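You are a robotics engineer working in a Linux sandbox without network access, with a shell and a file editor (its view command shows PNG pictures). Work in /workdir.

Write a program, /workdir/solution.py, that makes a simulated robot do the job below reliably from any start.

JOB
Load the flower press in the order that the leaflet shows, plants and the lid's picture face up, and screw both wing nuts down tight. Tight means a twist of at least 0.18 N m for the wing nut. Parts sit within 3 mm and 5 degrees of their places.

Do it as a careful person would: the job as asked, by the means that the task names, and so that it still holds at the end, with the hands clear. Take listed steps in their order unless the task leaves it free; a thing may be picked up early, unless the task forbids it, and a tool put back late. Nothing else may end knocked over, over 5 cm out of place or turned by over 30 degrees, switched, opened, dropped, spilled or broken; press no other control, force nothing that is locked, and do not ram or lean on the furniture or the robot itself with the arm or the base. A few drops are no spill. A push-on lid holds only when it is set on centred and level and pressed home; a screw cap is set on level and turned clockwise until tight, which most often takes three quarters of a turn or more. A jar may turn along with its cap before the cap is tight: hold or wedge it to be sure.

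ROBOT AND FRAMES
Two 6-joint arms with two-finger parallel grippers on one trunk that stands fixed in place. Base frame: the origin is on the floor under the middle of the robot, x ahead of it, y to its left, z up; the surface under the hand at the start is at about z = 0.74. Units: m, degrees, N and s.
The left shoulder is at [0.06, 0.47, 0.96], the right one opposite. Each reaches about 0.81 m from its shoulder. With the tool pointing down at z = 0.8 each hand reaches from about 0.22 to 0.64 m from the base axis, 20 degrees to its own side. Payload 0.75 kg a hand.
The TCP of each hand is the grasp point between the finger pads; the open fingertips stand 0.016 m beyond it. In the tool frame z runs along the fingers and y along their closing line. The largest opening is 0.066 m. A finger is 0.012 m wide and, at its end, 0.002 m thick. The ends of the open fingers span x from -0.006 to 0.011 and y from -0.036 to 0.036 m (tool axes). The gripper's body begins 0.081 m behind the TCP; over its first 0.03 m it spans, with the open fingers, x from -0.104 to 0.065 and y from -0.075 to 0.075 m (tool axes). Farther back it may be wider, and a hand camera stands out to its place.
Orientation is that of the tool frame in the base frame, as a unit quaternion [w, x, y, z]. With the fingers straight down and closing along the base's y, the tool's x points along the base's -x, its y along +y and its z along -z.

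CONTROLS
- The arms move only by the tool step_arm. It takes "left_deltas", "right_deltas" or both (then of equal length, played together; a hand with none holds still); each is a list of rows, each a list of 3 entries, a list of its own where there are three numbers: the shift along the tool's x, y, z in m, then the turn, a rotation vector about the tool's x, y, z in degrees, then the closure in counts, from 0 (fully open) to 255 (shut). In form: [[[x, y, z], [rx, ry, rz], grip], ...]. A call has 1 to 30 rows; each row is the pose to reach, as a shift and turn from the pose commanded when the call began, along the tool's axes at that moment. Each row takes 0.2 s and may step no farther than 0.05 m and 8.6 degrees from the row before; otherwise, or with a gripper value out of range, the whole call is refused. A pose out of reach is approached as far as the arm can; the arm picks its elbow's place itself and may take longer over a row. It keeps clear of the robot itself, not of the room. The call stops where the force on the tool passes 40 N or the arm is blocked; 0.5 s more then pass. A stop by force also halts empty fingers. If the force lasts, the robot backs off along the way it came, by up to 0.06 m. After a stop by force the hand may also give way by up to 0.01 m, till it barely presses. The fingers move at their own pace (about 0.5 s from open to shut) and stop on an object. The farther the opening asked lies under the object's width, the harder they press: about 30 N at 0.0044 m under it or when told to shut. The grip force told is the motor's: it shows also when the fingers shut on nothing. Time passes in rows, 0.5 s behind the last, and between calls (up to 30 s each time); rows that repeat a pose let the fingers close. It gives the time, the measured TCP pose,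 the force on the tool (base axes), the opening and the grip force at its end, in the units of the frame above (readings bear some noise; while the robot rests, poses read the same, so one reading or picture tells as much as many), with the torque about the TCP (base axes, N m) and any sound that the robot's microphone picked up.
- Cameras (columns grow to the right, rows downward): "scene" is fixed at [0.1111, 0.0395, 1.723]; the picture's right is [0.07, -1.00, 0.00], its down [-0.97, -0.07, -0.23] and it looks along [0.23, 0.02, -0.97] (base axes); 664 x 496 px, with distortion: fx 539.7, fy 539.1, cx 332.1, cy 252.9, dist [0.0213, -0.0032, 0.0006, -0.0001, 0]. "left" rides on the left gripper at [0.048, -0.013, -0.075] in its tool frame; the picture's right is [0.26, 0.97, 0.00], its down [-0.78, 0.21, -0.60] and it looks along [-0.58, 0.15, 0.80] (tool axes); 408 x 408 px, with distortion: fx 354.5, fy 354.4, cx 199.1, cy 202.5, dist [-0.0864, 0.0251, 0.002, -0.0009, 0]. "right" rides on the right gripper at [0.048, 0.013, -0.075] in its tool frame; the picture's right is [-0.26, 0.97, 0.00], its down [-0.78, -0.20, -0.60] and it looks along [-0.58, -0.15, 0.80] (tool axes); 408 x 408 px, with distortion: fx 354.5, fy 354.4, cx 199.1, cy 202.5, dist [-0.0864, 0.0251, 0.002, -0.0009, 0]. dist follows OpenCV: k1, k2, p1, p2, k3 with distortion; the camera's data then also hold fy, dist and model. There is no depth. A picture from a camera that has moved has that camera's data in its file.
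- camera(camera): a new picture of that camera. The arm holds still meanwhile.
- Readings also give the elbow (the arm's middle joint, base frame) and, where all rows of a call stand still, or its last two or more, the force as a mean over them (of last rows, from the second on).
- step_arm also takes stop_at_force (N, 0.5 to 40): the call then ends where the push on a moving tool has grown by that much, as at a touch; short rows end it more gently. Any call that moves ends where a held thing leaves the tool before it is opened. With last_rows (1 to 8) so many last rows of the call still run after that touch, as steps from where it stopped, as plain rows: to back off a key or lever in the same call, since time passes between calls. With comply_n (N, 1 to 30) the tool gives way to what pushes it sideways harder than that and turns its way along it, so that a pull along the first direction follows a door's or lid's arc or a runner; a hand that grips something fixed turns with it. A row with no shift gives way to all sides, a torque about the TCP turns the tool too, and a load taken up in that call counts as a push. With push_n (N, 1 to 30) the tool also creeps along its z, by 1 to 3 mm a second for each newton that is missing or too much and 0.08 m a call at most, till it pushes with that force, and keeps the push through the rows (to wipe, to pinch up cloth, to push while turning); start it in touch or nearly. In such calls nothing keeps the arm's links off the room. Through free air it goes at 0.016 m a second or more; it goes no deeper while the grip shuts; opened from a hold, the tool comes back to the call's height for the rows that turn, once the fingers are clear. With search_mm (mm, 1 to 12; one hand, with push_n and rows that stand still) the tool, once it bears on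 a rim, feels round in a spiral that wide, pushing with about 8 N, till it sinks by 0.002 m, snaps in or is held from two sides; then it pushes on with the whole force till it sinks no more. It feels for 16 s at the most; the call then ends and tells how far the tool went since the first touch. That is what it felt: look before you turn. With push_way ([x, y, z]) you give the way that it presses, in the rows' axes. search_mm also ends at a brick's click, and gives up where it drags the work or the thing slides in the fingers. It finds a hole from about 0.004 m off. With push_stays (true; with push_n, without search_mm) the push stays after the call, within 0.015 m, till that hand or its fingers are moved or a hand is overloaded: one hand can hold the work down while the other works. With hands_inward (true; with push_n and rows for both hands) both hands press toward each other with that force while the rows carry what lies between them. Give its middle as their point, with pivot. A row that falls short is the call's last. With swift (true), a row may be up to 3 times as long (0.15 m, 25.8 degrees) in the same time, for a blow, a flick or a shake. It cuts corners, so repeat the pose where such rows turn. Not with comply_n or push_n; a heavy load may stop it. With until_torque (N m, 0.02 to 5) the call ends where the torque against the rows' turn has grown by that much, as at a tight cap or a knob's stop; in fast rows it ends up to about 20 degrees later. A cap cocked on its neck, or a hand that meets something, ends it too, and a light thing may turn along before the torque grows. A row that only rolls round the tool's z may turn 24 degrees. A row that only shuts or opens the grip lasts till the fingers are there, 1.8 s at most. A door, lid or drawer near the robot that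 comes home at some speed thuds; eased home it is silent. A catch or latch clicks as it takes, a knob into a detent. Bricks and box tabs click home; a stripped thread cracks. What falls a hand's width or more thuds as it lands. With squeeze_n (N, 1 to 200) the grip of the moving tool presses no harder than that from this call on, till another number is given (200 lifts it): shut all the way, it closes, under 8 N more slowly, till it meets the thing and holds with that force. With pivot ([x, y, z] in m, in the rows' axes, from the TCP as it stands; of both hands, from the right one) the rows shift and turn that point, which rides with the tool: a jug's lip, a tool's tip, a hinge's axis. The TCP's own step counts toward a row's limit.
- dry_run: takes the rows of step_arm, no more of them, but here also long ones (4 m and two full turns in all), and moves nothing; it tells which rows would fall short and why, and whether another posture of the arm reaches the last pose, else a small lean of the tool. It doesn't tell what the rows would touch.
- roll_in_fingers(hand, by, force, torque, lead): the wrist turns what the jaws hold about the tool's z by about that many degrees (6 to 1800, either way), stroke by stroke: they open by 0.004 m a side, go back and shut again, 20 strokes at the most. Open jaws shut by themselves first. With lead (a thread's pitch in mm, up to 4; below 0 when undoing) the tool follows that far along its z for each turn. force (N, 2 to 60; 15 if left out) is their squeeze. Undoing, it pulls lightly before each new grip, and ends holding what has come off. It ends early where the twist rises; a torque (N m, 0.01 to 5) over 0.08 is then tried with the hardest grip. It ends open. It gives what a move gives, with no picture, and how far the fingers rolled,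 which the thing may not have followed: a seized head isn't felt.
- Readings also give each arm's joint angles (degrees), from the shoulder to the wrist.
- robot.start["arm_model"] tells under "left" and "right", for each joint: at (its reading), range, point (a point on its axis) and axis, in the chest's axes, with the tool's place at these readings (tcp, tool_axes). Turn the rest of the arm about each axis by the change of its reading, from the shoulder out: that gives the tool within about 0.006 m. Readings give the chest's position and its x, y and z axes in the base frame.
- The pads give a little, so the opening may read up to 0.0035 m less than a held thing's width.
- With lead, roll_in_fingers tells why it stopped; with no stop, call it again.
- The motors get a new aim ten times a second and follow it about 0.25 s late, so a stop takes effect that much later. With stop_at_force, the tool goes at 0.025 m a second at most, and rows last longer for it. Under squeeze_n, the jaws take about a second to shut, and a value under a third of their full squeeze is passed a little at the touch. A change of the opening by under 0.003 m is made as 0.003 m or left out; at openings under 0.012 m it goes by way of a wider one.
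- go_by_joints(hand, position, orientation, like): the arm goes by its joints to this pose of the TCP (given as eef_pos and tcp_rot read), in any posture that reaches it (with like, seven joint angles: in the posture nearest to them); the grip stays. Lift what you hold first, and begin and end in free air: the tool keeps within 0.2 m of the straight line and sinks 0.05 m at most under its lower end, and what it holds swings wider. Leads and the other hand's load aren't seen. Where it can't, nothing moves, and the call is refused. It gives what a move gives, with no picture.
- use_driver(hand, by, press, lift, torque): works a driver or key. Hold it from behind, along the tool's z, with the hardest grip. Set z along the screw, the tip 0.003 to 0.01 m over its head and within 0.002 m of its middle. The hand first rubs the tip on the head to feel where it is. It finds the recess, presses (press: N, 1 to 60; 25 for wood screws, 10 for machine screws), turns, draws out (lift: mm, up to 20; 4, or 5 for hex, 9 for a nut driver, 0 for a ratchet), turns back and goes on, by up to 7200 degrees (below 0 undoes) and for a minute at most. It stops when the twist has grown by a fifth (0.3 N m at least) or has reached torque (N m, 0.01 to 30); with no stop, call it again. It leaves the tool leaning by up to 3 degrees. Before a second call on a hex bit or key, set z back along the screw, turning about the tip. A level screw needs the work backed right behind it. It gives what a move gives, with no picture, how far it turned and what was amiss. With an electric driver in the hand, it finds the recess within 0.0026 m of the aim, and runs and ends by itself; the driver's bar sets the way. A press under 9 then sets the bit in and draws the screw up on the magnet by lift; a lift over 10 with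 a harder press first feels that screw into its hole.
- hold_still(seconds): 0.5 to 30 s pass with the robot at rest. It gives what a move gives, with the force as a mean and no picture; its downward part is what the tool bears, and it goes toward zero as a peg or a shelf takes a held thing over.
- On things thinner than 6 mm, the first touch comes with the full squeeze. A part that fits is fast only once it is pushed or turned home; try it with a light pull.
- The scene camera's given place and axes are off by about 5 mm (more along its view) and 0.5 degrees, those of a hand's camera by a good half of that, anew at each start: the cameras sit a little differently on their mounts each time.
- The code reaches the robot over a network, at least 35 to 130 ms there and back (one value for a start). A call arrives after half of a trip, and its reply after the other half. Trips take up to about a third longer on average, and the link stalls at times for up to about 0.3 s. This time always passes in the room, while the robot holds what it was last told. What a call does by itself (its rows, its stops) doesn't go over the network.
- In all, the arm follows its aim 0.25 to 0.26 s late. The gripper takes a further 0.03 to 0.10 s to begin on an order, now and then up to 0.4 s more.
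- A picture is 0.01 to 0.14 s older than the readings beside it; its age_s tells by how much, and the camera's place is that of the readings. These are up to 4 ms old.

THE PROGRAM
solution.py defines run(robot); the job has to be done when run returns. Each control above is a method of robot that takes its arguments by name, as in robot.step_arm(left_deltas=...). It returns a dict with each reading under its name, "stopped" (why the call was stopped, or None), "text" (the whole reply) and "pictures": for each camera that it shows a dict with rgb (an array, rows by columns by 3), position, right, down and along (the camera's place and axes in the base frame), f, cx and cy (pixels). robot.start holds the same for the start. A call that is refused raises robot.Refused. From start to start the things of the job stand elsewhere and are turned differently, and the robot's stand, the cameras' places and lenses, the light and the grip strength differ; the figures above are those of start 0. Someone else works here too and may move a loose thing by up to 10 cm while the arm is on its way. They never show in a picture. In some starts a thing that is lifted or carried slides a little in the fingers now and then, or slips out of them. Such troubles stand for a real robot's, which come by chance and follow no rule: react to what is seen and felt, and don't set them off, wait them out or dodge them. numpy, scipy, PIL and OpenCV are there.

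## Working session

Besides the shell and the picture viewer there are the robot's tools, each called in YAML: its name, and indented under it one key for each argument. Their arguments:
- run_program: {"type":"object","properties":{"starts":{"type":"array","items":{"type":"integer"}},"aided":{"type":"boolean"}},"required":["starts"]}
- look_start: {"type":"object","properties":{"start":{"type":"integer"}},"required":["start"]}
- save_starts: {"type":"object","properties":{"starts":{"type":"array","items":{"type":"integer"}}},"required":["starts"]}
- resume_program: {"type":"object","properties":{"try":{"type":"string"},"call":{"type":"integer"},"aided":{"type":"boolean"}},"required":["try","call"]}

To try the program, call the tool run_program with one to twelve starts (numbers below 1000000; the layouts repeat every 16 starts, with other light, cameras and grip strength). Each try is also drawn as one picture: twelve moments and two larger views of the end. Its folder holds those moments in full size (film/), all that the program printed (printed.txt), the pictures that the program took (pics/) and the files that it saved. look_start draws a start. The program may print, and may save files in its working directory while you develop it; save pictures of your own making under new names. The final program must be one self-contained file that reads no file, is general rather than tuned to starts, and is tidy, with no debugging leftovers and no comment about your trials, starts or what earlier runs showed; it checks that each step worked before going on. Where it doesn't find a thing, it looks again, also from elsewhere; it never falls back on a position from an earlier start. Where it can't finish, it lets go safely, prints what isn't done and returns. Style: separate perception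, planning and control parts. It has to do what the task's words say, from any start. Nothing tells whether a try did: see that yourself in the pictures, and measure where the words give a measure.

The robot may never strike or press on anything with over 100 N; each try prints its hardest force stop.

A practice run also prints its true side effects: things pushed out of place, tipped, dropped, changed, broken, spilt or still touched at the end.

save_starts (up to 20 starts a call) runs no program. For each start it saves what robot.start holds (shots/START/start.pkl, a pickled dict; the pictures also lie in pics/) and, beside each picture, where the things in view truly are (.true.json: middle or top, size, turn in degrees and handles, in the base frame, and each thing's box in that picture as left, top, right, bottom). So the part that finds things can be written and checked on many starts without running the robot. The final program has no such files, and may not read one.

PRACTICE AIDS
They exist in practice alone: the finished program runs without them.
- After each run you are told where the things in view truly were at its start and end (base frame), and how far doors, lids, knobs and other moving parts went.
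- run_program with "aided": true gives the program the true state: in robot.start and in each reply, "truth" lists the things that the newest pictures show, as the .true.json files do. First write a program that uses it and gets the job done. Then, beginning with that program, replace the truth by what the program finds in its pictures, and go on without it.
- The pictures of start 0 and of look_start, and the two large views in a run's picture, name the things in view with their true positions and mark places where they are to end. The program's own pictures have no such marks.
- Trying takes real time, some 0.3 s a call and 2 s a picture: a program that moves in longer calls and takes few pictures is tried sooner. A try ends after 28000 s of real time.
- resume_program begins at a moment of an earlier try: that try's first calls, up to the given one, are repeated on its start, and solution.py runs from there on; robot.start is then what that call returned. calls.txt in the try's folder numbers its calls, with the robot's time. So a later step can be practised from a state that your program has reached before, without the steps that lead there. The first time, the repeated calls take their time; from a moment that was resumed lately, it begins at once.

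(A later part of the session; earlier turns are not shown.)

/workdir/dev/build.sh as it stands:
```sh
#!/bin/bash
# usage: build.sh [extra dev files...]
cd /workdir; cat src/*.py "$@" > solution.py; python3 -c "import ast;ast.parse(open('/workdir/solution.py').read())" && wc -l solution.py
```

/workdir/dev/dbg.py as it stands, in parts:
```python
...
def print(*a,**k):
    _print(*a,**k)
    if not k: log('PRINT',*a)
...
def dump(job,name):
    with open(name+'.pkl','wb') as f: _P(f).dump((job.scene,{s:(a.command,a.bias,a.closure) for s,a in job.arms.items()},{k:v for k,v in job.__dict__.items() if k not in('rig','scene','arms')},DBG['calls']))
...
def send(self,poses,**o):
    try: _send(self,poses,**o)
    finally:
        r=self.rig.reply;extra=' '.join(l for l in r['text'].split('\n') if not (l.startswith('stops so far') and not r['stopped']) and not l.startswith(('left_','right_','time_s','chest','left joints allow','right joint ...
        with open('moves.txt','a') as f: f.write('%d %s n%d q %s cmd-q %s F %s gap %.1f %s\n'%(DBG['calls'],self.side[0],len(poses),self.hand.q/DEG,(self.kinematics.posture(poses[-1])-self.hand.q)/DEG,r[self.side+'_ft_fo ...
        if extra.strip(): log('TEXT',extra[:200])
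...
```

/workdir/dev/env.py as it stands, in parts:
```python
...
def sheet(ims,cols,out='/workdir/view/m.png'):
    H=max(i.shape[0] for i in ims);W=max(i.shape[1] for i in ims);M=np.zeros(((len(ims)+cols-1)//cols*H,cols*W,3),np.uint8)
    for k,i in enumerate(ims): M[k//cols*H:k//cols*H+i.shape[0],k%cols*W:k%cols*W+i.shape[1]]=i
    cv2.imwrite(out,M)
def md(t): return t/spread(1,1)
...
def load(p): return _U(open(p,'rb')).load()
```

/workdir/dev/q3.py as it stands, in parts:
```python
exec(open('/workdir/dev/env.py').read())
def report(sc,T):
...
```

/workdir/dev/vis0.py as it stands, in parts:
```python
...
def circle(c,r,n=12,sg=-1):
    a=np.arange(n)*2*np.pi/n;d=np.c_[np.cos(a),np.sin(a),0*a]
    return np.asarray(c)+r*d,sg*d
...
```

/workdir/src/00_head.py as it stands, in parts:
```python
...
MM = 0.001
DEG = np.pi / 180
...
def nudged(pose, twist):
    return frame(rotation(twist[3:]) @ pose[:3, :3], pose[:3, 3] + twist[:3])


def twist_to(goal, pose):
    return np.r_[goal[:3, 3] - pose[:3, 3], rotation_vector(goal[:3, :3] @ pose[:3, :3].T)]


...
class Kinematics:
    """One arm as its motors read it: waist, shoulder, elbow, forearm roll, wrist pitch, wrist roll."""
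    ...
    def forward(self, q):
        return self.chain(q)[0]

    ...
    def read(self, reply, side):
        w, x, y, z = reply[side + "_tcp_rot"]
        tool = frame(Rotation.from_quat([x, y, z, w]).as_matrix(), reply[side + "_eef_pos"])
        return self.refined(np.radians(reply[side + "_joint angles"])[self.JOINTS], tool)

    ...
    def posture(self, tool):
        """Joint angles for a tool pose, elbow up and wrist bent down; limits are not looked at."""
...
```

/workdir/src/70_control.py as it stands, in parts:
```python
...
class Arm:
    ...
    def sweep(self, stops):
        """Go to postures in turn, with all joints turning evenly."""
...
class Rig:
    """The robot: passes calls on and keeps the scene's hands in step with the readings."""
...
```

View /workdir/start0/pics/000_scene.png

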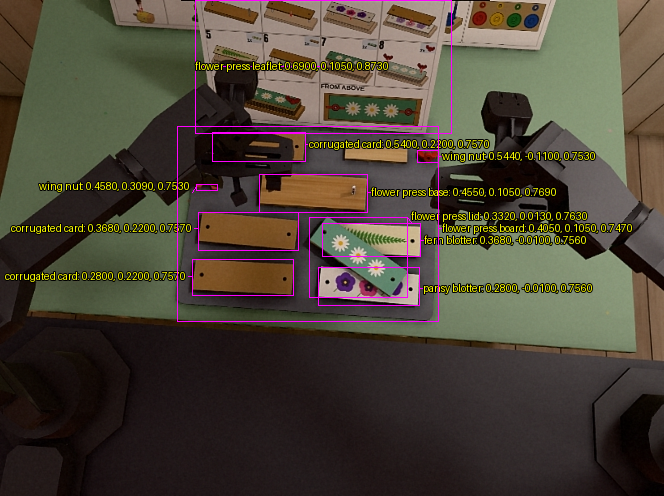

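```bash
cd /workdir/runs/033_start4; grep -v " pic " log.txt | cut -c1-175 | sed -n 1,75p
```

```text
   0    0  SURVEY
  23   62    FIND_PRESS 
  23   62    -> True
  23   62  => base@[551  51 758] t0 card@[375 165 759] t0 card@[635 166 759] t0 card@[463 165 759] t0 pansy@[377 -65 757] t0 fern@[464 -65 757] t0 lid@[426 -73 767] t0 nut@[54
  23   62    vs card[-5 -5  0] y0 t0/0 card[-5 -4  0] y-0 t0/0 card[-5 -5  0] y-0 t0/0 pansy[-3 -5  0] y0 t0/1 fern[-4 -5  0] y0 t0/0 lid[-3 -5 -2] y0 t0/0 nut[-5 -4  0] y1 t9
  23   62  LOAD grip(left w56 lean32 x-15 c3.5)->[551  51 762] t0 lean32 card@[463 165 759] t0
  23   62    TAKE card@[463 165 759] t0 grip(left w56 lean32 x-15 c3.5)->[551  51 762] t0 lean32
  28   93        vs card[-1  0  0] y-0 t0/0
  30   96        vs card[-1  0  0] y-0 t0/0
  38  104        vs card[-1 -1  0] y1 t0/0
  38  104    HOLD_OVER_BOLTS card@[463 165 804] t0 grip(left w56 lean32 x-15 c3.5)->[551  51 762] t0 lean32 [ 0.  0. 38.] 
  43  118        vs base[0 0 0] y0 t0/0 card[0 0 0] y1 t1/1
  53  137        vs card[0 0 0] y0 t1/1
  53  137      miss [0.  0.5 1.9 0.  0.6 2. ]
  58  146        vs card[0 1 0] y0 t0/0
  58  146      miss [-0.1  0.2  3.6 -0.1  0.2  4.4]
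  58  146    miss [-0.1  0.2  3.6 -0.1  0.2  4.4]
  61  148      vs card[0 1 0] y0 t0/0 base[0 0 0] y0 t0/0
  61  148    miss [1.  1.8 0.1 1.  1.5 0.2]
  62  150    HOLD_OVER_BOLTS card@[549  51 795] t0 grip(left w56 lean32 x-15 c3.5)->[551  51 762] t0 lean32 [ 0.  -0.9 38. ] 
  64  150        vs base[0 0 0] y0 t0/0 card[0 1 0] y0 t1/1
  69  157        vs card[0 1 0] y0 t1/1
  69  157      miss [ 0.1 -0.3  2.5  0.1 -0.2  3.8]
  69  157    miss [ 0.1 -1.2  2.5  0.1 -1.1  3.8]
  72  160      vs card[0 0 0] y0 t1/1 base[1 0 0] y0 t0/0
  72  160    miss [ 0.4 -1.1 -0.6  0.4 -0.9  1. ]
  73  162    HOLD_OVER_BOLTS card@[546  51 796] t0 grip(left w56 lean32 x-15 c3.5)->[551  51 762] t0 lean32 [ 0.   0.9 38. ] 
  75  162        vs base[1 0 0] y1 t0/0 card[0 1 0] y0 t1/0
  92  194        vs card[0 0 0] y1 t0/0
  92  194      miss [-0.4 -0.2  0.7 -0.4 -0.2  1.5]
  92  194    miss [-0.4  0.7  0.7 -0.4  0.7  1.5]
  95  196      vs card[0 1 0] y1 t0/0 base[1 0 0] y0 t0/0
  95  196    miss [0.4 2.  0.4 0.4 2.8 1.7]
  96  198    HOLD_OVER_BOLTS card@[547  52 796] t0 grip(left w56 lean32 x-15 c3.5)->[551  51 762] t0 lean32 [-0.8  0.  38. ] 
  98  198        vs base[0 0 0] y0 t0/0 card[0 0 0] y0 t0/1
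 113  227        vs card[0 0 0] y0 t0/0
 113  227      miss [ 0.5 -0.3  2.2  0.5 -0.6  3.2]
 120  241        vs card[0 1 0] y0 t0/0
 120  241      miss [0.3 0.5 3.5 0.3 0.2 4.6]
 120  241    miss [-0.5  0.5  3.5 -0.5  0.2  4.6]
 123  244      vs card[0 0 0] y0 t1/0 base[0 0 0] y0 t0/0
 123  244    miss [0.1 1.4 0.1 0.1 1.  1.7]
 124  246    HOLD_OVER_BOLTS card@[545  52 796] t0 grip(left w56 lean32 x-15 c3.5)->[551  51 762] t0 lean32 [ 0.8  0.  38. ] 
 126  246        vs base[0 0 0] y0 t0/0 card[-1  1  0] y0 t0/1
 145  282        vs card[0 0 0] y1 t1/1
 145  282      miss [ 0.2 -0.7  2.4  0.2  0.1  4. ]
 158  307        vs card[0 1 0] y0 t0/0
 158  307      miss [-0.4  0.3  2.6 -0.4 -0.2  3.1]
 158  307    miss [ 0.4  0.3  2.6  0.4 -0.2  3.1]
 161  309      vs card[0 0 0] y0 t0/0 base[1 0 0] y0 t0/0
 161  309    miss [ 0.9  0.4 -0.6  0.9  0.3 -0.3]
 162  311    !! the card does not go onto the bolts
 162  311  PRINT Trying again, as the card does not go onto the bolts
 162  311  RECOVER
 171  330  SURVEY
 194  394    FIND_PRESS 
 194  394    -> True
 194  394  => base@[545  52 758] t0 card@[375 165 759] t0 card@[635 167 759] t0 card@[464 164 759] t0 pansy@[376 -65 757] t0 fern@[464 -65 757] t0 lid@[425 -73 767] t0 nut@[54
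 194  394    vs card[-1 -1  0] y0 t0/0 card[-1  1  0] y-0 t0/0 card[-1  0  0] y1 t0/0 pansy[ 1 -1  0] y0 t0/1 fern[1 0 0] y0 t0/0 lid[ 1  0 -2] y0 t0/0 nut[-1  0  0] y1 t96/96
 194  394  LOAD grip(left w56 lean32 x-15 c3.4)->[545  52 762] t0 lean32 card@[464 164 759] t0
 194  394    TAKE card@[464 164 759] t0 grip(left w56 lean32 x-15 c3.4)->[545  52 762] t0 lean32
 199  422        vs card[-1  0  0] y1 t0/0
 201  425        vs card[-1  0  0] y1 t0/0
 209  434        vs card[-1  0  0] y-0 t0/0
 209  434    HOLD_OVER_BOLTS card@[462 166 805] t0 grip(left w56 lean32 x-15 c3.4)->[545  52 762] t0 lean32 [ 0.  0. 38.] 
 215  453        vs base[0 1 0] y1 t0/0 card[0 1 0] y0 t0/0
 229  478        vs card[0 1 0] y-0 t1/1
 229  478      miss [-0.2 -0.2  0.9 -0.2  0.1  4.3]
 229  478    miss [-0.2 -0.2  0.9 -0.2  0.1  4.3]
 232  481    _SEARCH base@[545  54 758] t0 [545.4  52.3 758. ] 
 232  481      FIND_PRESS 
 232  481      -> True
 232  481    -> True
 232  481      vs card[0 0 0] y-0 t0/0 base[ 64 -59   0] y1 t0/0
 232  481    miss [-58.6 -55.5   0.2 -58.7 -59.6   0.2]
```

```bash
cd /workdir/runs/033_start4; awk '$1>=43 && $1<=100' moves.txt | cut -c1-200
```

```text
44 l n4 q [ 30.1  60.   44.7  31.4  63.  -71.6] cmd-q [ 0.   0.1  0.8  0.  -0.2 -0.5] F [0.4, -1.3, 0.6] gap 55.7 
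45 l n3 q [ 30.1  60.   44.6  31.5  65.2 -71.2] cmd-q [-0.  -0.8  0.2 -0.4 -0.3 -0.1] F [-4.1, 2.9, 0.5] gap 55.7 
46 l n11 q [ 29.8  61.4  43.6  31.7  64.  -71.7] cmd-q [ 0.2 -0.7  1.6 -0.2 -0.7 -0.6] F [0.8, -1.0, 0.2] gap 55.7 
47 l n11 q [ 29.9  61.   43.6  31.4  64.4 -71.1] cmd-q [ 0.3 -0.7  1.3 -0.1 -0.7 -0.7] F [2.3, 0.2, -0.7] gap 55.7 
48 l n3 q [ 30.   61.   43.5  31.2  65.6 -70.9] cmd-q [ 0.3 -2.4  1.4 -0.3 -0.9 -0.3] F [1.6, -0.9, -1.4] gap 55.7 
49 l n11 q [ 30.1  60.7  44.4  31.6  63.7 -71.9] cmd-q [ 0.3 -0.7  1.  -0.2 -0.5 -0.4] F [1.5, -0.4, 0.6] gap 55.7 
50 l n11 q [ 30.   61.   43.4  31.3  64.4 -71.4] cmd-q [ 0.3 -0.8  1.2 -0.1 -0.7 -0.5] F [2.1, 1.0, 0.3] gap 55.7 
51 l n11 q [ 30.   61.2  43.4  31.4  64.3 -71.5] cmd-q [ 0.3 -0.9  1.2 -0.2 -0.6 -0.4] F [3.5, -1.8, -0.1] gap 55.7 
54 l n11 q [ 30.1  60.5  44.   31.4  64.2 -71.5] cmd-q [ 0.2 -0.5  0.9 -0.2 -0.5 -0.4] F [2.9, -1.4, 0.2] gap 55.7 
55 l n11 q [ 30.   60.7  43.7  31.5  64.1 -71.7] cmd-q [ 0.3 -0.5  1.2 -0.2 -0.6 -0.4] F [1.8, -0.4, 0.8] gap 55.7 
56 l n11 q [ 30.   60.3  44.8  31.7  63.4 -72.1] cmd-q [ 0.3 -0.4  1.  -0.2 -0.5 -0.4] F [2.0, -0.3, 0.3] gap 55.7 
59 l n6 q [ 30.   60.7  44.8  31.9  62.8 -72.6] cmd-q [ 0.3 -0.   1.1 -0.1 -0.6 -0.4] F [1.1, 1.4, 3.6] gap 55.7 
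62 l n4 q [ 30.   60.7  44.9  31.9  63.4 -72.6] cmd-q [ 0.3 -0.9  0.9 -0.5 -0.3  0.2] F [4.1, -2.4, -1.2] gap 55.7 
65 l n2 q [ 30.   59.3  46.7  32.   62.7 -72.6] cmd-q [ 0.2 -1.7  1.   0.1 -0.6 -0.6] F [6.8, -4.1, -1.2] gap 55.7 
66 l n11 q [ 30.   58.9  45.6  31.9  62.9 -72.4] cmd-q [ 0.2 -0.7  1.3  0.1 -0.6 -0.7] F [2.0, -1.3, 0.5] gap 55.7 
67 l n11 q [ 30.1  58.7  48.5  32.7  60.6 -74. ] cmd-q [ 0.3 -0.7  1.2  0.  -0.6 -0.5] F [1.4, -0.1, 0.5] gap 55.7 
70 l n5 q [ 30.1  59.   48.6  32.9  60.2 -74.3] cmd-q [ 0.2 -0.3  1.2  0.1 -0.9 -0.6] F [-1.5, 1.6, 0.9] gap 55.7 
73 l n4 q [ 30.1  59.   48.6  32.8  60.7 -74.1] cmd-q [ 0.2 -1.2  1.  -0.1 -0.5 -0.2] F [1.8, -0.6, -0.8] gap 55.7 
76 l n3 q [ 30.1  59.3  46.2  32.   62.9 -72.5] cmd-q [-0.4 -0.2  0.1 -0.5 -0.3  0.3] F [-3.8, 1.8, 0.9] gap 55.7 
77 l n3 q [ 30.   59.4  45.5  31.5  64.2 -71.3] cmd-q [-0.4 -1.3  0.4 -0.6 -0.5  0.2] F [-0.6, 0.4, -0.4] gap 55.7 
78 l n11 q [ 29.3  60.1  45.2  31.7  62.8 -71.9] cmd-q [ 0.3 -0.6  1.2 -0.3 -0.7 -0.3] F [2.2, -1.2, 0.2] gap 55.7 
79 l n3 q [ 30.1  59.7  45.6  31.5  63.8 -71.6] cmd-q [ 0.3 -2.1  1.5 -0.5 -0.5 -0.1] F [5.2, -2.9, -1.3] gap 55.7 
80 l n11 q [ 30.1  59.4  46.6  31.7  62.4 -72.2] cmd-q [ 0.3 -0.4  0.9 -0.2 -0.7 -0.5] F [0.5, 0.0, 0.9] gap 55.7 
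81 l n3 q [ 30.1  59.4  46.3  31.5  64.  -71.9] cmd-q [ 0.3 -1.7  0.7 -0.4 -0.7  0. ] F [0.1, -0.1, -1.4] gap 55.7 
82 l n11 q [ 30.   59.7  46.   31.7  62.5 -72.4] cmd-q [ 0.3 -0.6  1.3 -0.  -0.8 -0.5] F [-2.0, 0.5, -0.3] gap 55.7 
83 l n11 q [ 30.1  59.7  46.8  31.9  62.1 -72.8] cmd-q [ 0.3 -0.7  0.9 -0.2 -0.6 -0.2] F [1.5, -0.9, 0.9] gap 55.7 
84 l n3 q [ 30.1  59.2  46.7  31.6  63.7 -71.8] cmd-q [ 0.2 -1.7  0.1 -0.3 -0.3  0.2] F [1.6, -0.4, -1.3] gap 55.7 
85 l n11 q [ 30.1  59.2  46.4  31.7  62.5 -72.2] cmd-q [ 0.2 -0.4  0.9 -0.  -0.7 -0.5] F [0.2, 0.4, 0.3] gap 55.7 
86 l n11 q [ 30.1  59.7  46.9  32.   61.8 -72.7] cmd-q [ 0.2 -0.7  0.8 -0.1 -0.4 -0.4] F [2.8, -1.7, -0.3] gap 55.7 
87 l n11 q [ 30.   59.7  45.9  31.7  62.5 -72.2] cmd-q [ 0.2 -0.8  1.4  0.  -0.6 -0.6] F [2.4, -1.5, -0.1] gap 55.7 
88 l n3 q [ 30.   59.   46.8  31.7  63.2 -72.1] cmd-q [ 0.2 -1.6  0.6 -0.3  0.1  0.1] F [4.7, -2.1, -0.9] gap 55.7 
89 l n11 q [ 30.   59.3  46.4  31.8  62.7 -72.4] cmd-q [ 0.2 -0.5  1.4  0.2 -1.  -0.7] F [0.8, 0.0, 1.0] gap 55.7 
90 l n11 q [ 30.   59.8  46.4  31.9  62.3 -72.5] cmd-q [ 0.2 -0.7  1.2  0.1 -0.7 -0.6] F [0.3, -0.1, -0.3] gap 55.7 
93 l n4 q [ 30.1  59.8  46.4  31.9  62.  -72.7] cmd-q [ 0.2 -0.2  1.3  0.2 -0.9 -0.8] F [0.6, 0.9, 2.0] gap 55.7 
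96 l n4 q [ 30.1  59.8  46.6  32.   62.5 -72.8] cmd-q [ 0.2 -1.1  0.9 -0.2 -0.5 -0.1] F [2.2, -1.4, -0.3] gap 55.7 
99 l n2 q [ 30.1  59.   47.1  31.5  62.5 -72.2] cmd-q [ 0.1 -1.8  1.2 -0.3 -0.7 -0.2] F [4.7, -1.9, -1.5] gap 55.7 
100 l n3 q [ 30.1  57.8  47.1  31.1  63.5 -71.4] cmd-q [ 0.1 -1.8  0.9 -0.1 -0.5 -0.5] F [3.8, -1.9, -1.4] gap 55.7 
```

```bash
cd /workdir; cat > dev/x1.py <<'E'


def run(robot):
    import pickle
    rig=Rig(robot);arm=rig.arms['left'];K=arm.kinematics;out=[]
    for pi,q0 in enumerate([np.radians([30,56,46,31.5,66,-71.5])]):
        arm.sweep([q0]);arm.sweep([q0])
        qc=K.posture(arm.command)
        for j,st in ((4,.06),(3,.06),(5,.08),(0,.06),(1,.12),(2,.1)):
            for k,d in enumerate([1]*16+[-1]*24+[1]*16):
                qc[j]+=d*st*DEG
                arm.send([K.forward(qc)])
                pic=None
                if j in(3,4,5) and k%4==3: pic=robot.camera(camera='left')['pictures']['left']['rgb']
                out.append((pi,j,qc.copy(),arm.hand.q.copy(),pic,rig.reply['left_ft_force']))
    pickle.dump(out,open('x1.pkl','wb'))
E
dev/build.sh dev/x1.py
```

```text
2476 solution.py
```

run_program:
  starts: [4,2]
  aided: true

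```text
start 4: the program ran to its end; ended at 266 s after 381 calls; force stops 0; side effects: none; picture: runs/034_start4/film.png
truly, at the start (base frame, m): flower press base middle [0.555, 0.055, 0.769], turned -90.0 degrees; corrugated card middle [0.38, 0.17, 0.757], turned -89.0 degrees; pansy blotter middle [0.38, -0.06, 0.756], turned -91.0 degrees; corrugated card middle [0.468, 0.17, 0.757], turned -91.0 degrees; fern blotter middle [0.468, -0.06, 0.756], turned -89.0 degrees; corrugated card middle [0.64, 0.17, 0.757], turned -88.0 degrees; flower press lid middle [0.429, -0.068, 0.763], turned 93.0 degrees; wing nut middle [0.563, 0.256, 0.753], turned 86.0 degrees; wing nut middle [0.537, -0.142, 0.753], turned 125.0 degrees; flower press board middle [0.505, 0.055, 0.747], turned -90.0 degrees
truly, at the end (base frame, m): flower press base middle [0.555, 0.055, 0.769], turned -90.0 degrees; corrugated card middle [0.38, 0.17, 0.757], turned -89.0 degrees; pansy blotter middle [0.38, -0.06, 0.756], turned -91.0 degrees; corrugated card middle [0.468, 0.17, 0.757], turned -91.0 degrees; fern blotter middle [0.468, -0.06, 0.756], turned -89.0 degrees; corrugated card middle [0.64, 0.17, 0.757], turned -88.0 degrees; flower press lid middle [0.429, -0.068, 0.763], turned 93.0 degrees; wing nut middle [0.563, 0.256, 0.753], turned 86.0 degrees; wing nut middle [0.537, -0.142, 0.753], turned 125.0 degrees; flower press board middle [0.505, 0.055, 0.747], turned -90.0 degrees; flower press leaflet middle [0.79, 0.055, 0.873], turned -90.0 degrees

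start 2: the program ran to its end; ended at 265 s after 381 calls; force stops 0; side effects: none; picture: runs/034_start2/film.png
truly, at the start (base frame, m): flower press base middle [0.505, 0.055, 0.769], turned -90.0 degrees; corrugated card middle [0.33, 0.17, 0.757], turned -89.0 degrees; pansy blotter middle [0.33, -0.06, 0.756], turned -91.0 degrees; corrugated card middle [0.418, 0.17, 0.757], turned -91.0 degrees; fern blotter middle [0.418, -0.06, 0.756], turned -89.0 degrees; corrugated card middle [0.59, 0.17, 0.757], turned -89.0 degrees; flower press lid middle [0.59, -0.06, 0.761], turned -91.0 degrees; wing nut middle [0.421, 0.308, 0.747], turned 55.0 degrees; wing nut middle [0.478, -0.185, 0.747], turned -142.0 degrees; flower press board middle [0.455, 0.055, 0.747], turned -90.0 degrees
truly, at the end (base frame, m): flower press base middle [0.505, 0.055, 0.769], turned -90.0 degrees; corrugated card middle [0.33, 0.17, 0.757], turned -89.0 degrees; pansy blotter middle [0.33, -0.06, 0.756], turned -91.0 degrees; corrugated card middle [0.418, 0.17, 0.757], turned -91.0 degrees; fern blotter middle [0.418, -0.06, 0.756], turned -89.0 degrees; corrugated card middle [0.59, 0.17, 0.757], turned -89.0 degrees; flower press lid middle [0.59, -0.06, 0.761], turned -91.0 degrees; wing nut middle [0.421, 0.308, 0.747], turned 55.0 degrees; wing nut middle [0.478, -0.185, 0.747], turned -142.0 degrees; flower press board middle [0.455, 0.055, 0.747], turned -90.0 degrees; flower press leaflet middle [0.74, 0.055, 0.873], turned -90.0 degrees
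```

```bash
cd /workdir; cat > dev/a1.py <<'E'
exec(open('/workdir/dev/env.py').read())
ims=[]
for s in (4,2):
    D=pickle.load(open(f'runs/034_start{s}/x1.pkl','rb'))
    for j in (4,3,5,0,1,2):
        R=[d for d in D if d[1]==j];c=np.array([r[2] for r in R])/DEG;q=np.array([r[3] for r in R])/DEG
        im=np.full((330,400,3),255,np.uint8);sc=130 if j not in(1,2) else 70
        P=lambda a,b:(int(200+(a-c[0,j]-.1)*sc),int(200-(b-q[0,j])*sc))
        for k in range(len(R)):
            cv2.circle(im,P(c[k,j],q[k,j]),2,(0,0,255) if k<16 else (0,160,0) if k<40 else (255,0,0),-1)
            if k: cv2.line(im,P(c[k-1,j],q[k-1,j]),P(c[k,j],q[k,j]),(160,160,160))
        cv2.line(im,(10,320),(10+sc,320),(0,0,0));cv2.putText(im,f's{s} j{j} bar=1deg',(10,15),0,.5,(0,0,0))
        ims.append(im)
        print(s,j,'others moved',np.ptp(q,axis=0))
        pics=[(r[3][j]/DEG,r[4]) for r in R if r[4] is not None]
        if pics:
            g=lambda a:cv2.cvtColor(np.uint8(a),cv2.COLOR_RGB2GRAY)
            a=g(pics[0][1]);m=np.zeros_like(a);m[20:200,30:380]=255;p=cv2.goodFeaturesToTrack(a,60,.02,8,mask=m);o=[]
            for qq,b in pics:
                p2,st,_=cv2.calcOpticalFlowPyrLK(a,g(b),p,None);o.append((qq-pics[0][0],*np.median((p2-p)[st[:,0]>0,0],0)))
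            o=np.array(o);k=1+np.abs(o[:,1:]).max(0).argmax();print('  dq',o[:,0]);print('  px',o[:,k]/np.polyfit(o[:,0],o[:,k],1)[0],np.polyfit(o[:,0],o[:,k],1)[0])
sheet(ims,3)
E
python3 dev/a1.py
```

```text
4 4 others moved [0.21 0.24 0.67 0.28 1.89 0.13]
  dq [ 0.   -0.27  0.2   0.28  0.61  0.16 -0.07  0.21 -0.43 -1.24 -0.84 -0.33 -0.63 -0.31]
  px [ 0.   -0.2   0.34  0.59  0.73  0.25 -0.11 -0.01 -0.59 -1.07 -0.73 -0.32 -0.58 -0.31] 7.5125509826242975
4 3 others moved [0.1  0.15 0.91 0.56 1.15 0.35]
  dq [ 0.    0.03  0.4   0.45  0.45  0.51  0.46  0.06 -0.02 -0.02 -0.03  0.   -0.05  0.09]
  px [-0.    0.04  0.4   0.39  0.37  0.36  0.33 -0.18 -0.18 -0.16 -0.1  -0.17 -0.16  0.36] -7.662004042144595
4 5 others moved [0.06 0.1  0.75 0.51 0.86 1.95]
  dq [ 0.    0.18  0.18  1.34  1.33  0.91  0.71  0.01 -0.07 -0.57 -0.62 -0.13 -0.06  0.24]
  px [-0.   -0.38 -1.06 -2.04 -2.19 -4.33 -5.74 -4.51 -4.4  -4.48 -5.31 -6.32 -6.01 -2.41] -0.6878424786802785
4 0 others moved [0.74 0.17 0.8  0.26 0.82 0.3 ]
4 1 others moved [0.29 1.27 0.81 0.38 0.95 0.53]
4 2 others moved [0.11 0.37 2.29 0.39 1.05 0.66]
2 4 others moved [0.22 0.6  0.75 0.51 1.86 0.32]
  dq [ 0.    0.48  0.26  1.49  1.53  0.47  0.19  0.14  0.45 -0.3  -0.31 -0.05 -0.12  0.23]
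  px [0.   4.08 4.2  6.27 6.46 7.4  6.52 6.33 5.18 3.5  5.06 6.16 6.81 7.57] 1.9013959405390826
2 3 others moved [0.11 0.07 0.29 1.09 0.63 0.33]
  dq [ 0.    0.25  0.62  0.81  0.85  0.55  0.53  0.29  0.24 -0.18 -0.21 -0.05  0.13  0.25]
  px [ 0.    0.2   0.59  0.88  0.9   0.72  0.77  0.66  0.6  -0.   -0.07 -0.09  0.06  0.44] 5.872422286135864
2 5 others moved [0.03 0.06 0.16 0.41 0.42 0.96]
  dq [ 0.    0.07  0.52  0.64  0.63  0.64  0.64  0.25 -0.23 -0.23 -0.25 -0.25  0.23  0.25]
  px [-0.   -0.09 -3.87 -2.33 -2.04 -2.64 -0.01 -1.51 -3.7  -3.4  -3.23 -3.21 -0.96 -1.1 ] -0.5763034596143349
2 0 others moved [0.76 0.13 0.68 0.37 0.72 0.41]
2 1 others moved [0.28 1.29 0.98 0.37 0.99 0.51]
2 2 others moved [0.11 0.56 2.52 0.47 1.32 0.29]
```

View /workdir/view/m.png

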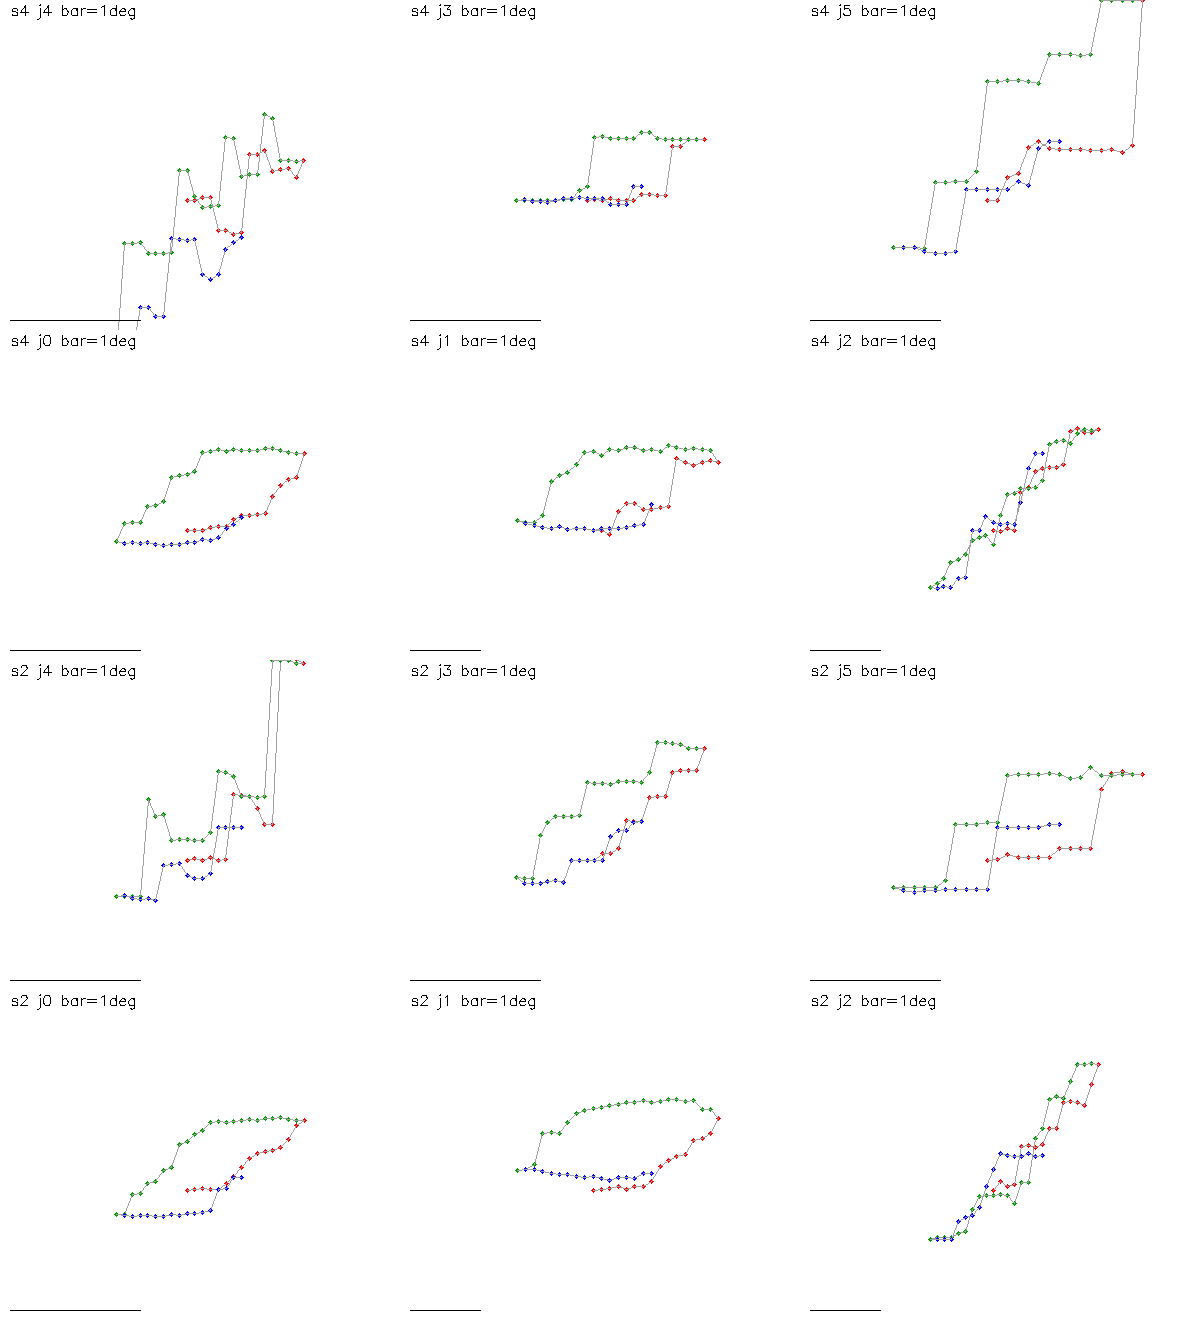

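```bash
cd /workdir; cat > dev/a2.py <<'E'
exec(open('/workdir/dev/env.py').read())
st=pickle.load(open('shots/4/start.pkl','rb'));K=Kinematics(st['arm_model']['left'],np.array(st['chest position']))
D=pickle.load(open(f'runs/034_start4/x1.pkl','rb'))
for j in (4,5):
    R=[d for d in D if d[1]==j][:42];c0=K.forward(R[0][2]);p0=K.forward(R[0][3])
    for r in R: print(j,'%5.2f'%((r[2]-R[0][2])[j]/DEG),(r[3]-R[0][3])/DEG,'cmd',md(twist_to(K.forward(r[2]),c0))[:3],'got',md(twist_to(K.forward(r[3]),p0))[:3],r[5])
E
python3 dev/a2.py
```

```text
4  0.00 [0. 0. 0. 0. 0. 0.] cmd [0. 0. 0.] got [0. 0. 0.] [-3.1, 1.0, 0.8]
4  0.06 [-0.01  0.01 -0.   -0.   -0.01 -0.01] cmd [-0.2   0.06 -0.03] got [ 0.1  0.1 -0.1] [-3.1, 2.4, 0.7]
4  0.12 [-0.02  0.04 -0.06 -0.01  0.02 -0.  ] cmd [-0.4   0.12 -0.06] got [ 0.2  0.1 -0.1] [-2.9, 1.8, -0.1]
4  0.18 [-0.02  0.04 -0.06 -0.01  0.02 -0.  ] cmd [-0.59  0.18 -0.09] got [ 0.2  0.1 -0.1] [-2.9, 1.8, 0.3]
4  0.24 [-0.04  0.05  0.03  0.01 -0.24 -0.05] cmd [-0.79  0.24 -0.12] got [ 0.86  0.21 -0.59] [2.0, -1.3, -0.4]
4  0.30 [-0.04  0.05  0.05  0.01 -0.23 -0.05] cmd [-0.99  0.3  -0.15] got [ 0.77  0.21 -0.69] [2.3, -1.4, -0.2]
4  0.36 [-0.04  0.05  0.08 -0.02 -0.26  0.01] cmd [-1.19  0.36 -0.18] got [ 0.79  0.31 -0.89] [1.4, -0.7, -0.2]
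4  0.42 [-0.04  0.04  0.1  -0.02 -0.25  0.01] cmd [-1.39  0.42 -0.21] got [ 0.7   0.4  -0.99] [2.6, -1.3, 0.3]
4  0.48 [-0.05  0.05  0.07  0.13  0.35 -0.01] cmd [-1.58  0.48 -0.24] got [-1.32  0.61 -0.89] [-2.3, 0.9, 0.8]
4  0.54 [-0.05  0.05  0.07  0.13  0.35 -0.01] cmd [-1.78  0.54 -0.27] got [-1.32  0.61 -0.89] [-2.6, 0.8, -0.5]
4  0.60 [-0.06  0.08  0.02  0.13  0.38 -0.01] cmd [-1.98  0.6  -0.3 ] got [-1.21  0.7  -0.99] [-2.3, 1.5, 1.1]
4  0.66 [-0.07  0.04  0.13  0.23  0.22 -0.03] cmd [-2.18  0.67 -0.33] got [-0.99  0.59 -0.99] [1.9, 0.0, 0.6]
4  0.72 [-0.07  0.06  0.11  0.19  0.24 -0.04] cmd [-2.38  0.73 -0.35] got [-1.02  0.61 -1.1 ] [0.6, -0.3, 0.9]
4  0.78 [-0.07  0.07  0.13  0.19  0.25 -0.05] cmd [-2.57  0.79 -0.38] got [-1.11  0.7  -1.3 ] [0.5, 0.0, 0.0]
4  0.84 [-0.08  0.05  0.46  0.23  0.18 -0.02] cmd [-2.77  0.85 -0.41] got [-2.02  1.22 -2.99] [-0.2, -0.6, 0.7]
4  0.90 [-0.08  0.06  0.44  0.22  0.3  -0.02] cmd [-2.97  0.91 -0.44] got [-2.29  1.4  -2.99] [-0.4, 0.3, 0.4]
4  0.84 [-0.08  0.07  0.44  0.22  0.29 -0.02] cmd [-2.77  0.85 -0.41] got [-2.29  1.4  -3.09] [-1.0, 1.6, 0.1]
4  0.78 [-0.09  0.06  0.45  0.22  0.3  -0.03] cmd [-2.57  0.79 -0.38] got [-2.29  1.49 -3.09] [-0.2, 0.1, -0.4]
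4  0.72 [-0.09  0.06  0.45  0.22  0.3  -0.03] cmd [-2.38  0.73 -0.35] got [-2.29  1.49 -3.09] [-1.5, -0.2, 0.0]
4  0.66 [-0.1   0.11  0.22  0.23  0.63 -0.04] cmd [-2.18  0.67 -0.33] got [-2.59  1.49 -2.4 ] [-4.6, 2.9, -0.5]
4  0.60 [-0.11  0.13  0.17  0.23  0.66 -0.04] cmd [-1.98  0.6  -0.3 ] got [-2.51  1.5  -2.39] [-3.8, 3.0, 0.3]
4  0.54 [-0.1   0.12  0.22  0.21  0.2  -0.02] cmd [-1.78  0.54 -0.27] got [-1.19  1.09 -2.4 ] [0.0, -0.1, 0.3]
4  0.48 [-0.11  0.12  0.22  0.21  0.2  -0.03] cmd [-1.58  0.48 -0.24] got [-1.09  1.19 -2.4 ] [-1.2, -0.7, -0.2]
4  0.42 [-0.11  0.14  0.21  0.21  0.18 -0.03] cmd [-1.39  0.42 -0.21] got [-1.    1.2  -2.49] [-0.3, 0.8, 0.0]
4  0.36 [-0.12  0.19  0.01  0.21  0.48 -0.05] cmd [-1.19  0.36 -0.18] got [-1.31  1.2  -1.99] [-4.9, 2.6, -0.5]
4  0.30 [-0.12  0.18  0.01  0.21  0.48 -0.05] cmd [-0.99  0.3  -0.15] got [-1.31  1.2  -1.89] [-2.9, 2.5, -0.1]
4  0.24 [-0.13  0.1   0.14  0.21 -0.04 -0.01] cmd [-0.79  0.24 -0.12] got [ 0.11  0.89 -1.6 ] [1.0, -1.0, 0.7]
4  0.18 [-0.14  0.12  0.14  0.21 -0.05 -0.01] cmd [-0.59  0.18 -0.09] got [ 0.2   0.99 -1.7 ] [1.3, -1.1, 0.1]
4  0.12 [-0.14  0.12  0.14  0.21 -0.05 -0.01] cmd [-0.4   0.12 -0.06] got [ 0.2   0.99 -1.8 ] [-1.6, 0.7, 1.0]
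4  0.06 [-0.14  0.16  0.07  0.2   0.03 -0.  ] cmd [-0.2   0.06 -0.03] got [ 0.11  0.99 -1.79] [-2.1, 0.8, 0.0]
4  0.00 [-0.15  0.2  -0.11  0.22  0.23  0.01] cmd [0. 0. 0.] got [ 0.09  0.9  -1.2 ] [-4.9, 2.8, 0.0]
4 -0.06 [-0.14  0.2  -0.15  0.18  0.23  0.  ] cmd [ 0.2  -0.06  0.03] got [ 0.22  0.88 -1.1 ] [-4.9, 2.6, 1.0]
4 -0.12 [-0.14  0.19 -0.09  0.19 -0.41 -0.04] cmd [ 0.4  -0.12  0.06] got [ 2.09  0.31 -0.99] [0.2, -0.5, 1.0]
4 -0.18 [-0.14  0.2  -0.09  0.19 -0.41 -0.04] cmd [ 0.59 -0.18  0.09] got [ 2.09  0.31 -1.09] [-0.3, -0.1, 0.6]
4 -0.24 [-0.15  0.2  -0.08  0.19 -0.41 -0.05] cmd [ 0.79 -0.24  0.12] got [ 2.09  0.41 -1.19] [0.0, -0.5, 1.2]
4 -0.30 [-0.15  0.21 -0.08  0.19 -0.41 -0.05] cmd [ 0.99 -0.3   0.16] got [ 2.09  0.41 -1.29] [2.1, -1.8, -0.7]
4 -0.36 [-0.16  0.23 -0.1   0.24 -0.33 -0.02] cmd [ 1.19 -0.36  0.19] got [ 1.9   0.5  -1.39] [-1.5, 1.2, 0.3]
4 -0.42 [-0.17  0.24 -0.11  0.24 -0.34 -0.02] cmd [ 1.39 -0.42  0.22] got [ 2.    0.51 -1.39] [-1.5, 0.5, 0.1]
4 -0.48 [-0.17  0.24 -0.11  0.24 -0.34 -0.02] cmd [ 1.58 -0.48  0.25] got [ 2.    0.51 -1.39] [-2.0, 1.4, -0.4]
4 -0.54 [-0.17  0.18  0.47  0.23 -1.22 -0.07] cmd [ 1.78 -0.53  0.28] got [ 2.98  0.81 -3.79] [4.1, -1.7, -0.6]
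4 -0.48 [-0.18  0.18  0.5   0.22 -1.21 -0.08] cmd [ 1.58 -0.48  0.25] got [ 2.89  0.9  -3.89] [2.9, -1.4, 0.3]
4 -0.42 [-0.18  0.18  0.52  0.26 -1.23 -0.07] cmd [ 1.39 -0.42  0.22] got [ 2.9   0.91 -3.99] [3.0, -1.0, 0.6]
5  0.00 [0. 0. 0. 0. 0. 0.] cmd [0. 0. 0.] got [0. 0. 0.] [-0.8, 1.2, 0.4]
5  0.08 [0. 0. 0. 0. 0. 0.] cmd [ 0.  0. -0.] got [0. 0. 0.] [-1.0, 0.5, -0.5]
5  0.16 [ 0.01 -0.04  0.16  0.16 -0.48  0.17] cmd [ 0.  0. -0.] got [ 0.88 -0.69 -0.01] [2.2, -1.4, 0.0]
5  0.24 [-0.   -0.03  0.24  0.25 -0.61  0.21] cmd [ 0.  0. -0.] got [ 0.98 -0.79 -0.4 ] [2.0, -0.6, 0.0]
5  0.32 [ 0.01 -0.04  0.26  0.17 -0.6   0.41] cmd [ 0.  0. -0.] got [ 0.89 -0.69 -0.51] [1.3, -0.9, 0.7]
5  0.40 [ 0.   -0.01  0.28  0.2  -0.67  0.45] cmd [ 0.  0. -0.] got [ 1.   -0.69 -0.9 ] [0.8, -0.5, 0.2]
5  0.48 [ 0.    0.    0.26  0.21 -0.61  0.39] cmd [ 0.  0. -0.] got [ 0.88 -0.69 -0.9 ] [0.8, -1.0, 0.0]
5  0.56 [ 0.    0.01  0.26  0.21 -0.62  0.39] cmd [ 0.  0. -0.] got [ 0.88 -0.69 -1.  ] [0.7, -0.4, 1.2]
5  0.64 [ 0.    0.02  0.26  0.21 -0.62  0.39] cmd [ 0.  0. -0.] got [ 0.88 -0.69 -1.1 ] [0.7, 0.0, -0.2]
5  0.72 [ 0.01  0.02  0.27  0.21 -0.62  0.39] cmd [ 0.  0. -0.] got [ 0.78 -0.69 -1.2 ] [0.6, -0.7, 0.3]
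5  0.80 [ 0.    0.02  0.28  0.21 -0.61  0.38] cmd [ 0.  0. -0.] got [ 0.79 -0.59 -1.2 ] [2.2, -1.3, -0.2]
5  0.88 [ 0.    0.02  0.29  0.21 -0.61  0.38] cmd [ 0.  0. -0.] got [ 0.69 -0.6  -1.3 ] [1.0, 0.2, 0.4]
5  0.96 [-0.04 -0.02  0.53  0.41 -0.79  0.39] cmd [ 0.  0. -0.] got [ 0.62 -0.52 -1.8 ] [2.6, -0.9, 0.1]
5  1.04 [-0.03  0.    0.58  0.51 -0.83  0.36] cmd [ 0.  0. -0.] got [ 0.4  -0.71 -2.19] [2.7, -0.9, 0.3]
5  1.12 [-0.03 -0.    0.59  0.46 -0.83  0.42] cmd [ 0.  0. -0.] got [ 0.4 -0.6 -2.3] [3.1, -2.1, 0.0]
5  1.20 [-0.   -0.04  0.63  0.14 -0.78  1.54] cmd [ 0.  0. -0.] got [ 0.32  0.09 -2.7 ] [0.4, 0.2, 0.3]
5  1.12 [-0.01 -0.03  0.61  0.14 -0.79  1.54] cmd [ 0.  0. -0.] got [ 0.41  0.1  -2.7 ] [1.8, -0.5, -1.4]
5  1.04 [-0.   -0.04  0.63  0.14 -0.78  1.54] cmd [ 0.  0. -0.] got [ 0.32  0.09 -2.7 ] [1.1, -0.2, 0.3]
5  0.96 [-0.   -0.04  0.63  0.14 -0.78  1.54] cmd [ 0.  0. -0.] got [ 0.32  0.09 -2.7 ] [1.8, 0.1, -0.8]
5  0.88 [-0.   -0.03  0.63  0.14 -0.79  1.54] cmd [ 0.  0. -0.] got [ 0.32  0.09 -2.8 ] [1.6, -0.6, -0.8]
5  0.80 [ 0.01 -0.08  0.75  0.11 -0.85  1.12] cmd [ 0.  0. -0.] got [ 0.13  0.18 -3.01] [2.9, -1.5, 0.7]
5  0.72 [-0.02 -0.04  0.7   0.2  -0.78  1.11] cmd [ 0.  0. -0.] got [ 0.1   0.2  -3.01] [0.8, -0.2, 0.3]
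5  0.64 [-0.01 -0.03  0.69  0.2  -0.79  1.12] cmd [ 0.  0. -0.] got [ 0.1   0.1  -3.01] [0.1, 0.8, 0.1]
5  0.56 [-0.01 -0.05  0.72  0.2  -0.76  1.12] cmd [ 0.  0. -0.] got [-0.08  0.19 -3.01] [-0.6, -0.5, 0.0]
5  0.48 [-0.   -0.05  0.71  0.2  -0.77  1.12] cmd [ 0.  0. -0.] got [-0.09  0.09 -3.01] [0.1, -1.0, -0.6]
5  0.40 [-0.    0.01  0.61  0.22 -0.57  0.89] cmd [ 0.  0. -0.] got [-0.51  0.1  -3.1 ] [-1.2, 0.3, -1.1]
5  0.32 [ 0.    0.01  0.6   0.2  -0.47  0.91] cmd [ 0.  0. -0.] got [-0.81  0.2  -3.1 ] [-1.9, 1.6, 0.0]
5  0.24 [ 0.01 -0.01  0.61  0.16 -0.48  0.92] cmd [ 0.  0. -0.] got [-0.8  0.2 -3. ] [-0.4, 1.0, -0.2]
5  0.16 [ 0.01 -0.02  0.61  0.16 -0.47  0.92] cmd [ 0.  0. -0.] got [-0.8   0.2  -2.91] [-0.6, 1.1, 0.1]
5  0.08 [ 0.02 -0.01  0.6   0.16 -0.51  0.91] cmd [ 0.  0. -0.] got [-0.7   0.09 -2.9 ] [-0.6, 0.4, -0.5]
5  0.00 [ 0.02 -0.02  0.6   0.16 -0.51  0.91] cmd [0. 0. 0.] got [-0.7   0.09 -2.8 ] [-0.5, 0.7, -0.3]
5 -0.08 [ 0.01 -0.    0.58  0.27 -0.73  0.22] cmd [-0. -0.  0.] got [-0.01 -0.4  -2.6 ] [0.6, -1.0, -0.5]
5 -0.16 [ 0.01 -0.05  0.64  0.3  -0.78  0.15] cmd [-0. -0.  0.] got [ 0.02 -0.42 -2.41] [2.0, -1.6, 0.1]
5 -0.24 [ 0.01 -0.04  0.64  0.3  -0.78  0.14] cmd [-0. -0.  0.] got [ 0.02 -0.42 -2.51] [1.6, -1.6, 0.2]
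5 -0.32 [ 0.01 -0.06  0.69  0.31 -0.82  0.14] cmd [-0. -0.  0.] got [ 0.   -0.41 -2.51] [0.5, -0.5, 0.3]
5 -0.40 [ 0.02 -0.06  0.7   0.31 -0.81  0.14] cmd [-0. -0.  0.] got [-0.09 -0.41 -2.6 ] [1.7, -1.2, -0.5]
5 -0.48 [ 0.02 -0.08  0.74  0.3  -0.86 -0.37] cmd [-0. -0.  0.] got [-0.08 -0.42 -2.61] [3.4, -2.4, 0.5]
5 -0.56 [ 0.02 -0.05  0.7   0.3  -0.82 -0.37] cmd [-0. -0.  0.] got [-0.09 -0.41 -2.7 ] [0.9, 0.5, -0.6]
5 -0.64 [ 0.02 -0.06  0.7   0.3  -0.82 -0.37] cmd [-0. -0.  0.] got [-0.09 -0.41 -2.6 ] [-1.1, 0.0, 0.6]
5 -0.72 [ 0.02 -0.07  0.71  0.3  -0.81 -0.37] cmd [-0. -0.  0.] got [-0.18 -0.42 -2.61] [-1.3, 0.8, 0.0]
5 -0.64 [ 0.02 -0.07  0.71  0.3  -0.81 -0.37] cmd [-0. -0.  0.] got [-0.18 -0.42 -2.61] [-0.6, 1.1, -0.2]
5 -0.56 [ 0.02 -0.07  0.71  0.3  -0.81 -0.37] cmd [-0. -0.  0.] got [-0.18 -0.42 -2.61] [0.2, -0.1, 0.0]
```

```bash
cd /workdir; cat > dev/x1.py <<'E'


def run(robot):
    import pickle
    rig=Rig(robot);arm=rig.arms['left'];K=arm.kinematics;out=[]
    q0=np.radians([0,56,42,0,66,0])
    arm.sweep([q0]);arm.sweep([q0])
    for j,st in ((0,.1*MM),(4,.035*DEG),(5,.05*DEG)):
        for k,d in enumerate([1]*40+[-1]*40+[1]*10):
            t=np.zeros(6);t[j]=d*st
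            arm.send([nudged(arm.command,t)]*3)
            out.append((j,arm.command.copy(),arm.hand.q.copy(),rig.reply['left_ft_force'],rig.reply['left_ft_torque']))
    print(rig.reply['text'])
    pickle.dump(out,open('x1.pkl','wb'))
E
dev/build.sh dev/x1.py
```

```text
2474 solution.py
```

run_program:
  starts: [4]
  aided: true

```text
start 4: the program ran to its end; ended at 319 s after 272 calls; force stops 0; side effects: none; picture: runs/035_start4/film.png
truly, at the start (base frame, m): flower press base middle [0.555, 0.055, 0.769], turned -90.0 degrees; corrugated card middle [0.38, 0.17, 0.757], turned -89.0 degrees; pansy blotter middle [0.38, -0.06, 0.756], turned -91.0 degrees; corrugated card middle [0.468, 0.17, 0.757], turned -91.0 degrees; fern blotter middle [0.468, -0.06, 0.756], turned -89.0 degrees; corrugated card middle [0.64, 0.17, 0.757], turned -88.0 degrees; flower press lid middle [0.429, -0.068, 0.763], turned 93.0 degrees; wing nut middle [0.563, 0.256, 0.753], turned 86.0 degrees; wing nut middle [0.537, -0.142, 0.753], turned 125.0 degrees; flower press board middle [0.505, 0.055, 0.747], turned -90.0 degrees
truly, at the end (base frame, m): flower press base middle [0.555, 0.055, 0.769], turned -90.0 degrees; corrugated card middle [0.38, 0.17, 0.757], turned -89.0 degrees; pansy blotter middle [0.38, -0.06, 0.756], turned -91.0 degrees; corrugated card middle [0.468, 0.17, 0.757], turned -91.0 degrees; fern blotter middle [0.468, -0.06, 0.756], turned -89.0 degrees; corrugated card middle [0.64, 0.17, 0.757], turned -88.0 degrees; flower press lid middle [0.429, -0.068, 0.763], turned 93.0 degrees; wing nut middle [0.563, 0.256, 0.753], turned 86.0 degrees; wing nut middle [0.537, -0.142, 0.753], turned 125.0 degrees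; giraffe leaflet middle [0.989, 0.28, 0.873], turned -90.0 degrees; flower press leaflet middle [0.79, 0.055, 0.873], turned -90.0 degrees; flower press board middle [0.505, 0.055, 0.747], turned -90.0 degrees
time_s: 319.2
left_eef_pos: [0.692, 0.4731, 0.8396]
left_tcp_rot: [0.126, -0.005, 0.992, 0.0]
left_ft_force: [-0.9, -0.2, 0.2]
left_mean force: [-1.73, -0.26, 0.17]
left_ft_torque: [-0.04, 0.0, 0.04]
left_finger_gap: 0.066
left_grasp_force: 0.0
left_joint angles: [-0.3, 57.4, 0.0, 40.0, 0.0, 68.2, 0.2]
left_elbow: [0.345, 0.471, 1.0719]
right_eef_pos: [0.3592, -0.2131, 1.0514]
right_tcp_rot: [-0.009, -0.002, 1.0, -0.006]
right_ft_force: [0.3, -0.2, 0.5]
right_mean force: [-0.19, 0.02, 0.12]
right_ft_torque: [0.0, 0.0, -0.02]
right_finger_gap: 0.066
right_grasp_force: 0.1
right_joint angles: [40.6, 7.6, 0.0, 82.1, 0.2, 91.5, 40.3]
right_elbow: [0.1352, -0.4061, 1.249]
left joints allow a turn about the tool's z of: [170.0, -170.0]
chest position: [-0.0, 0.0, 0.9601]
chest axes: [[1.0, 0.0, 0.0], [0.0, 1.0, 0.0], [0.0, 0.0, 1.0]]
```

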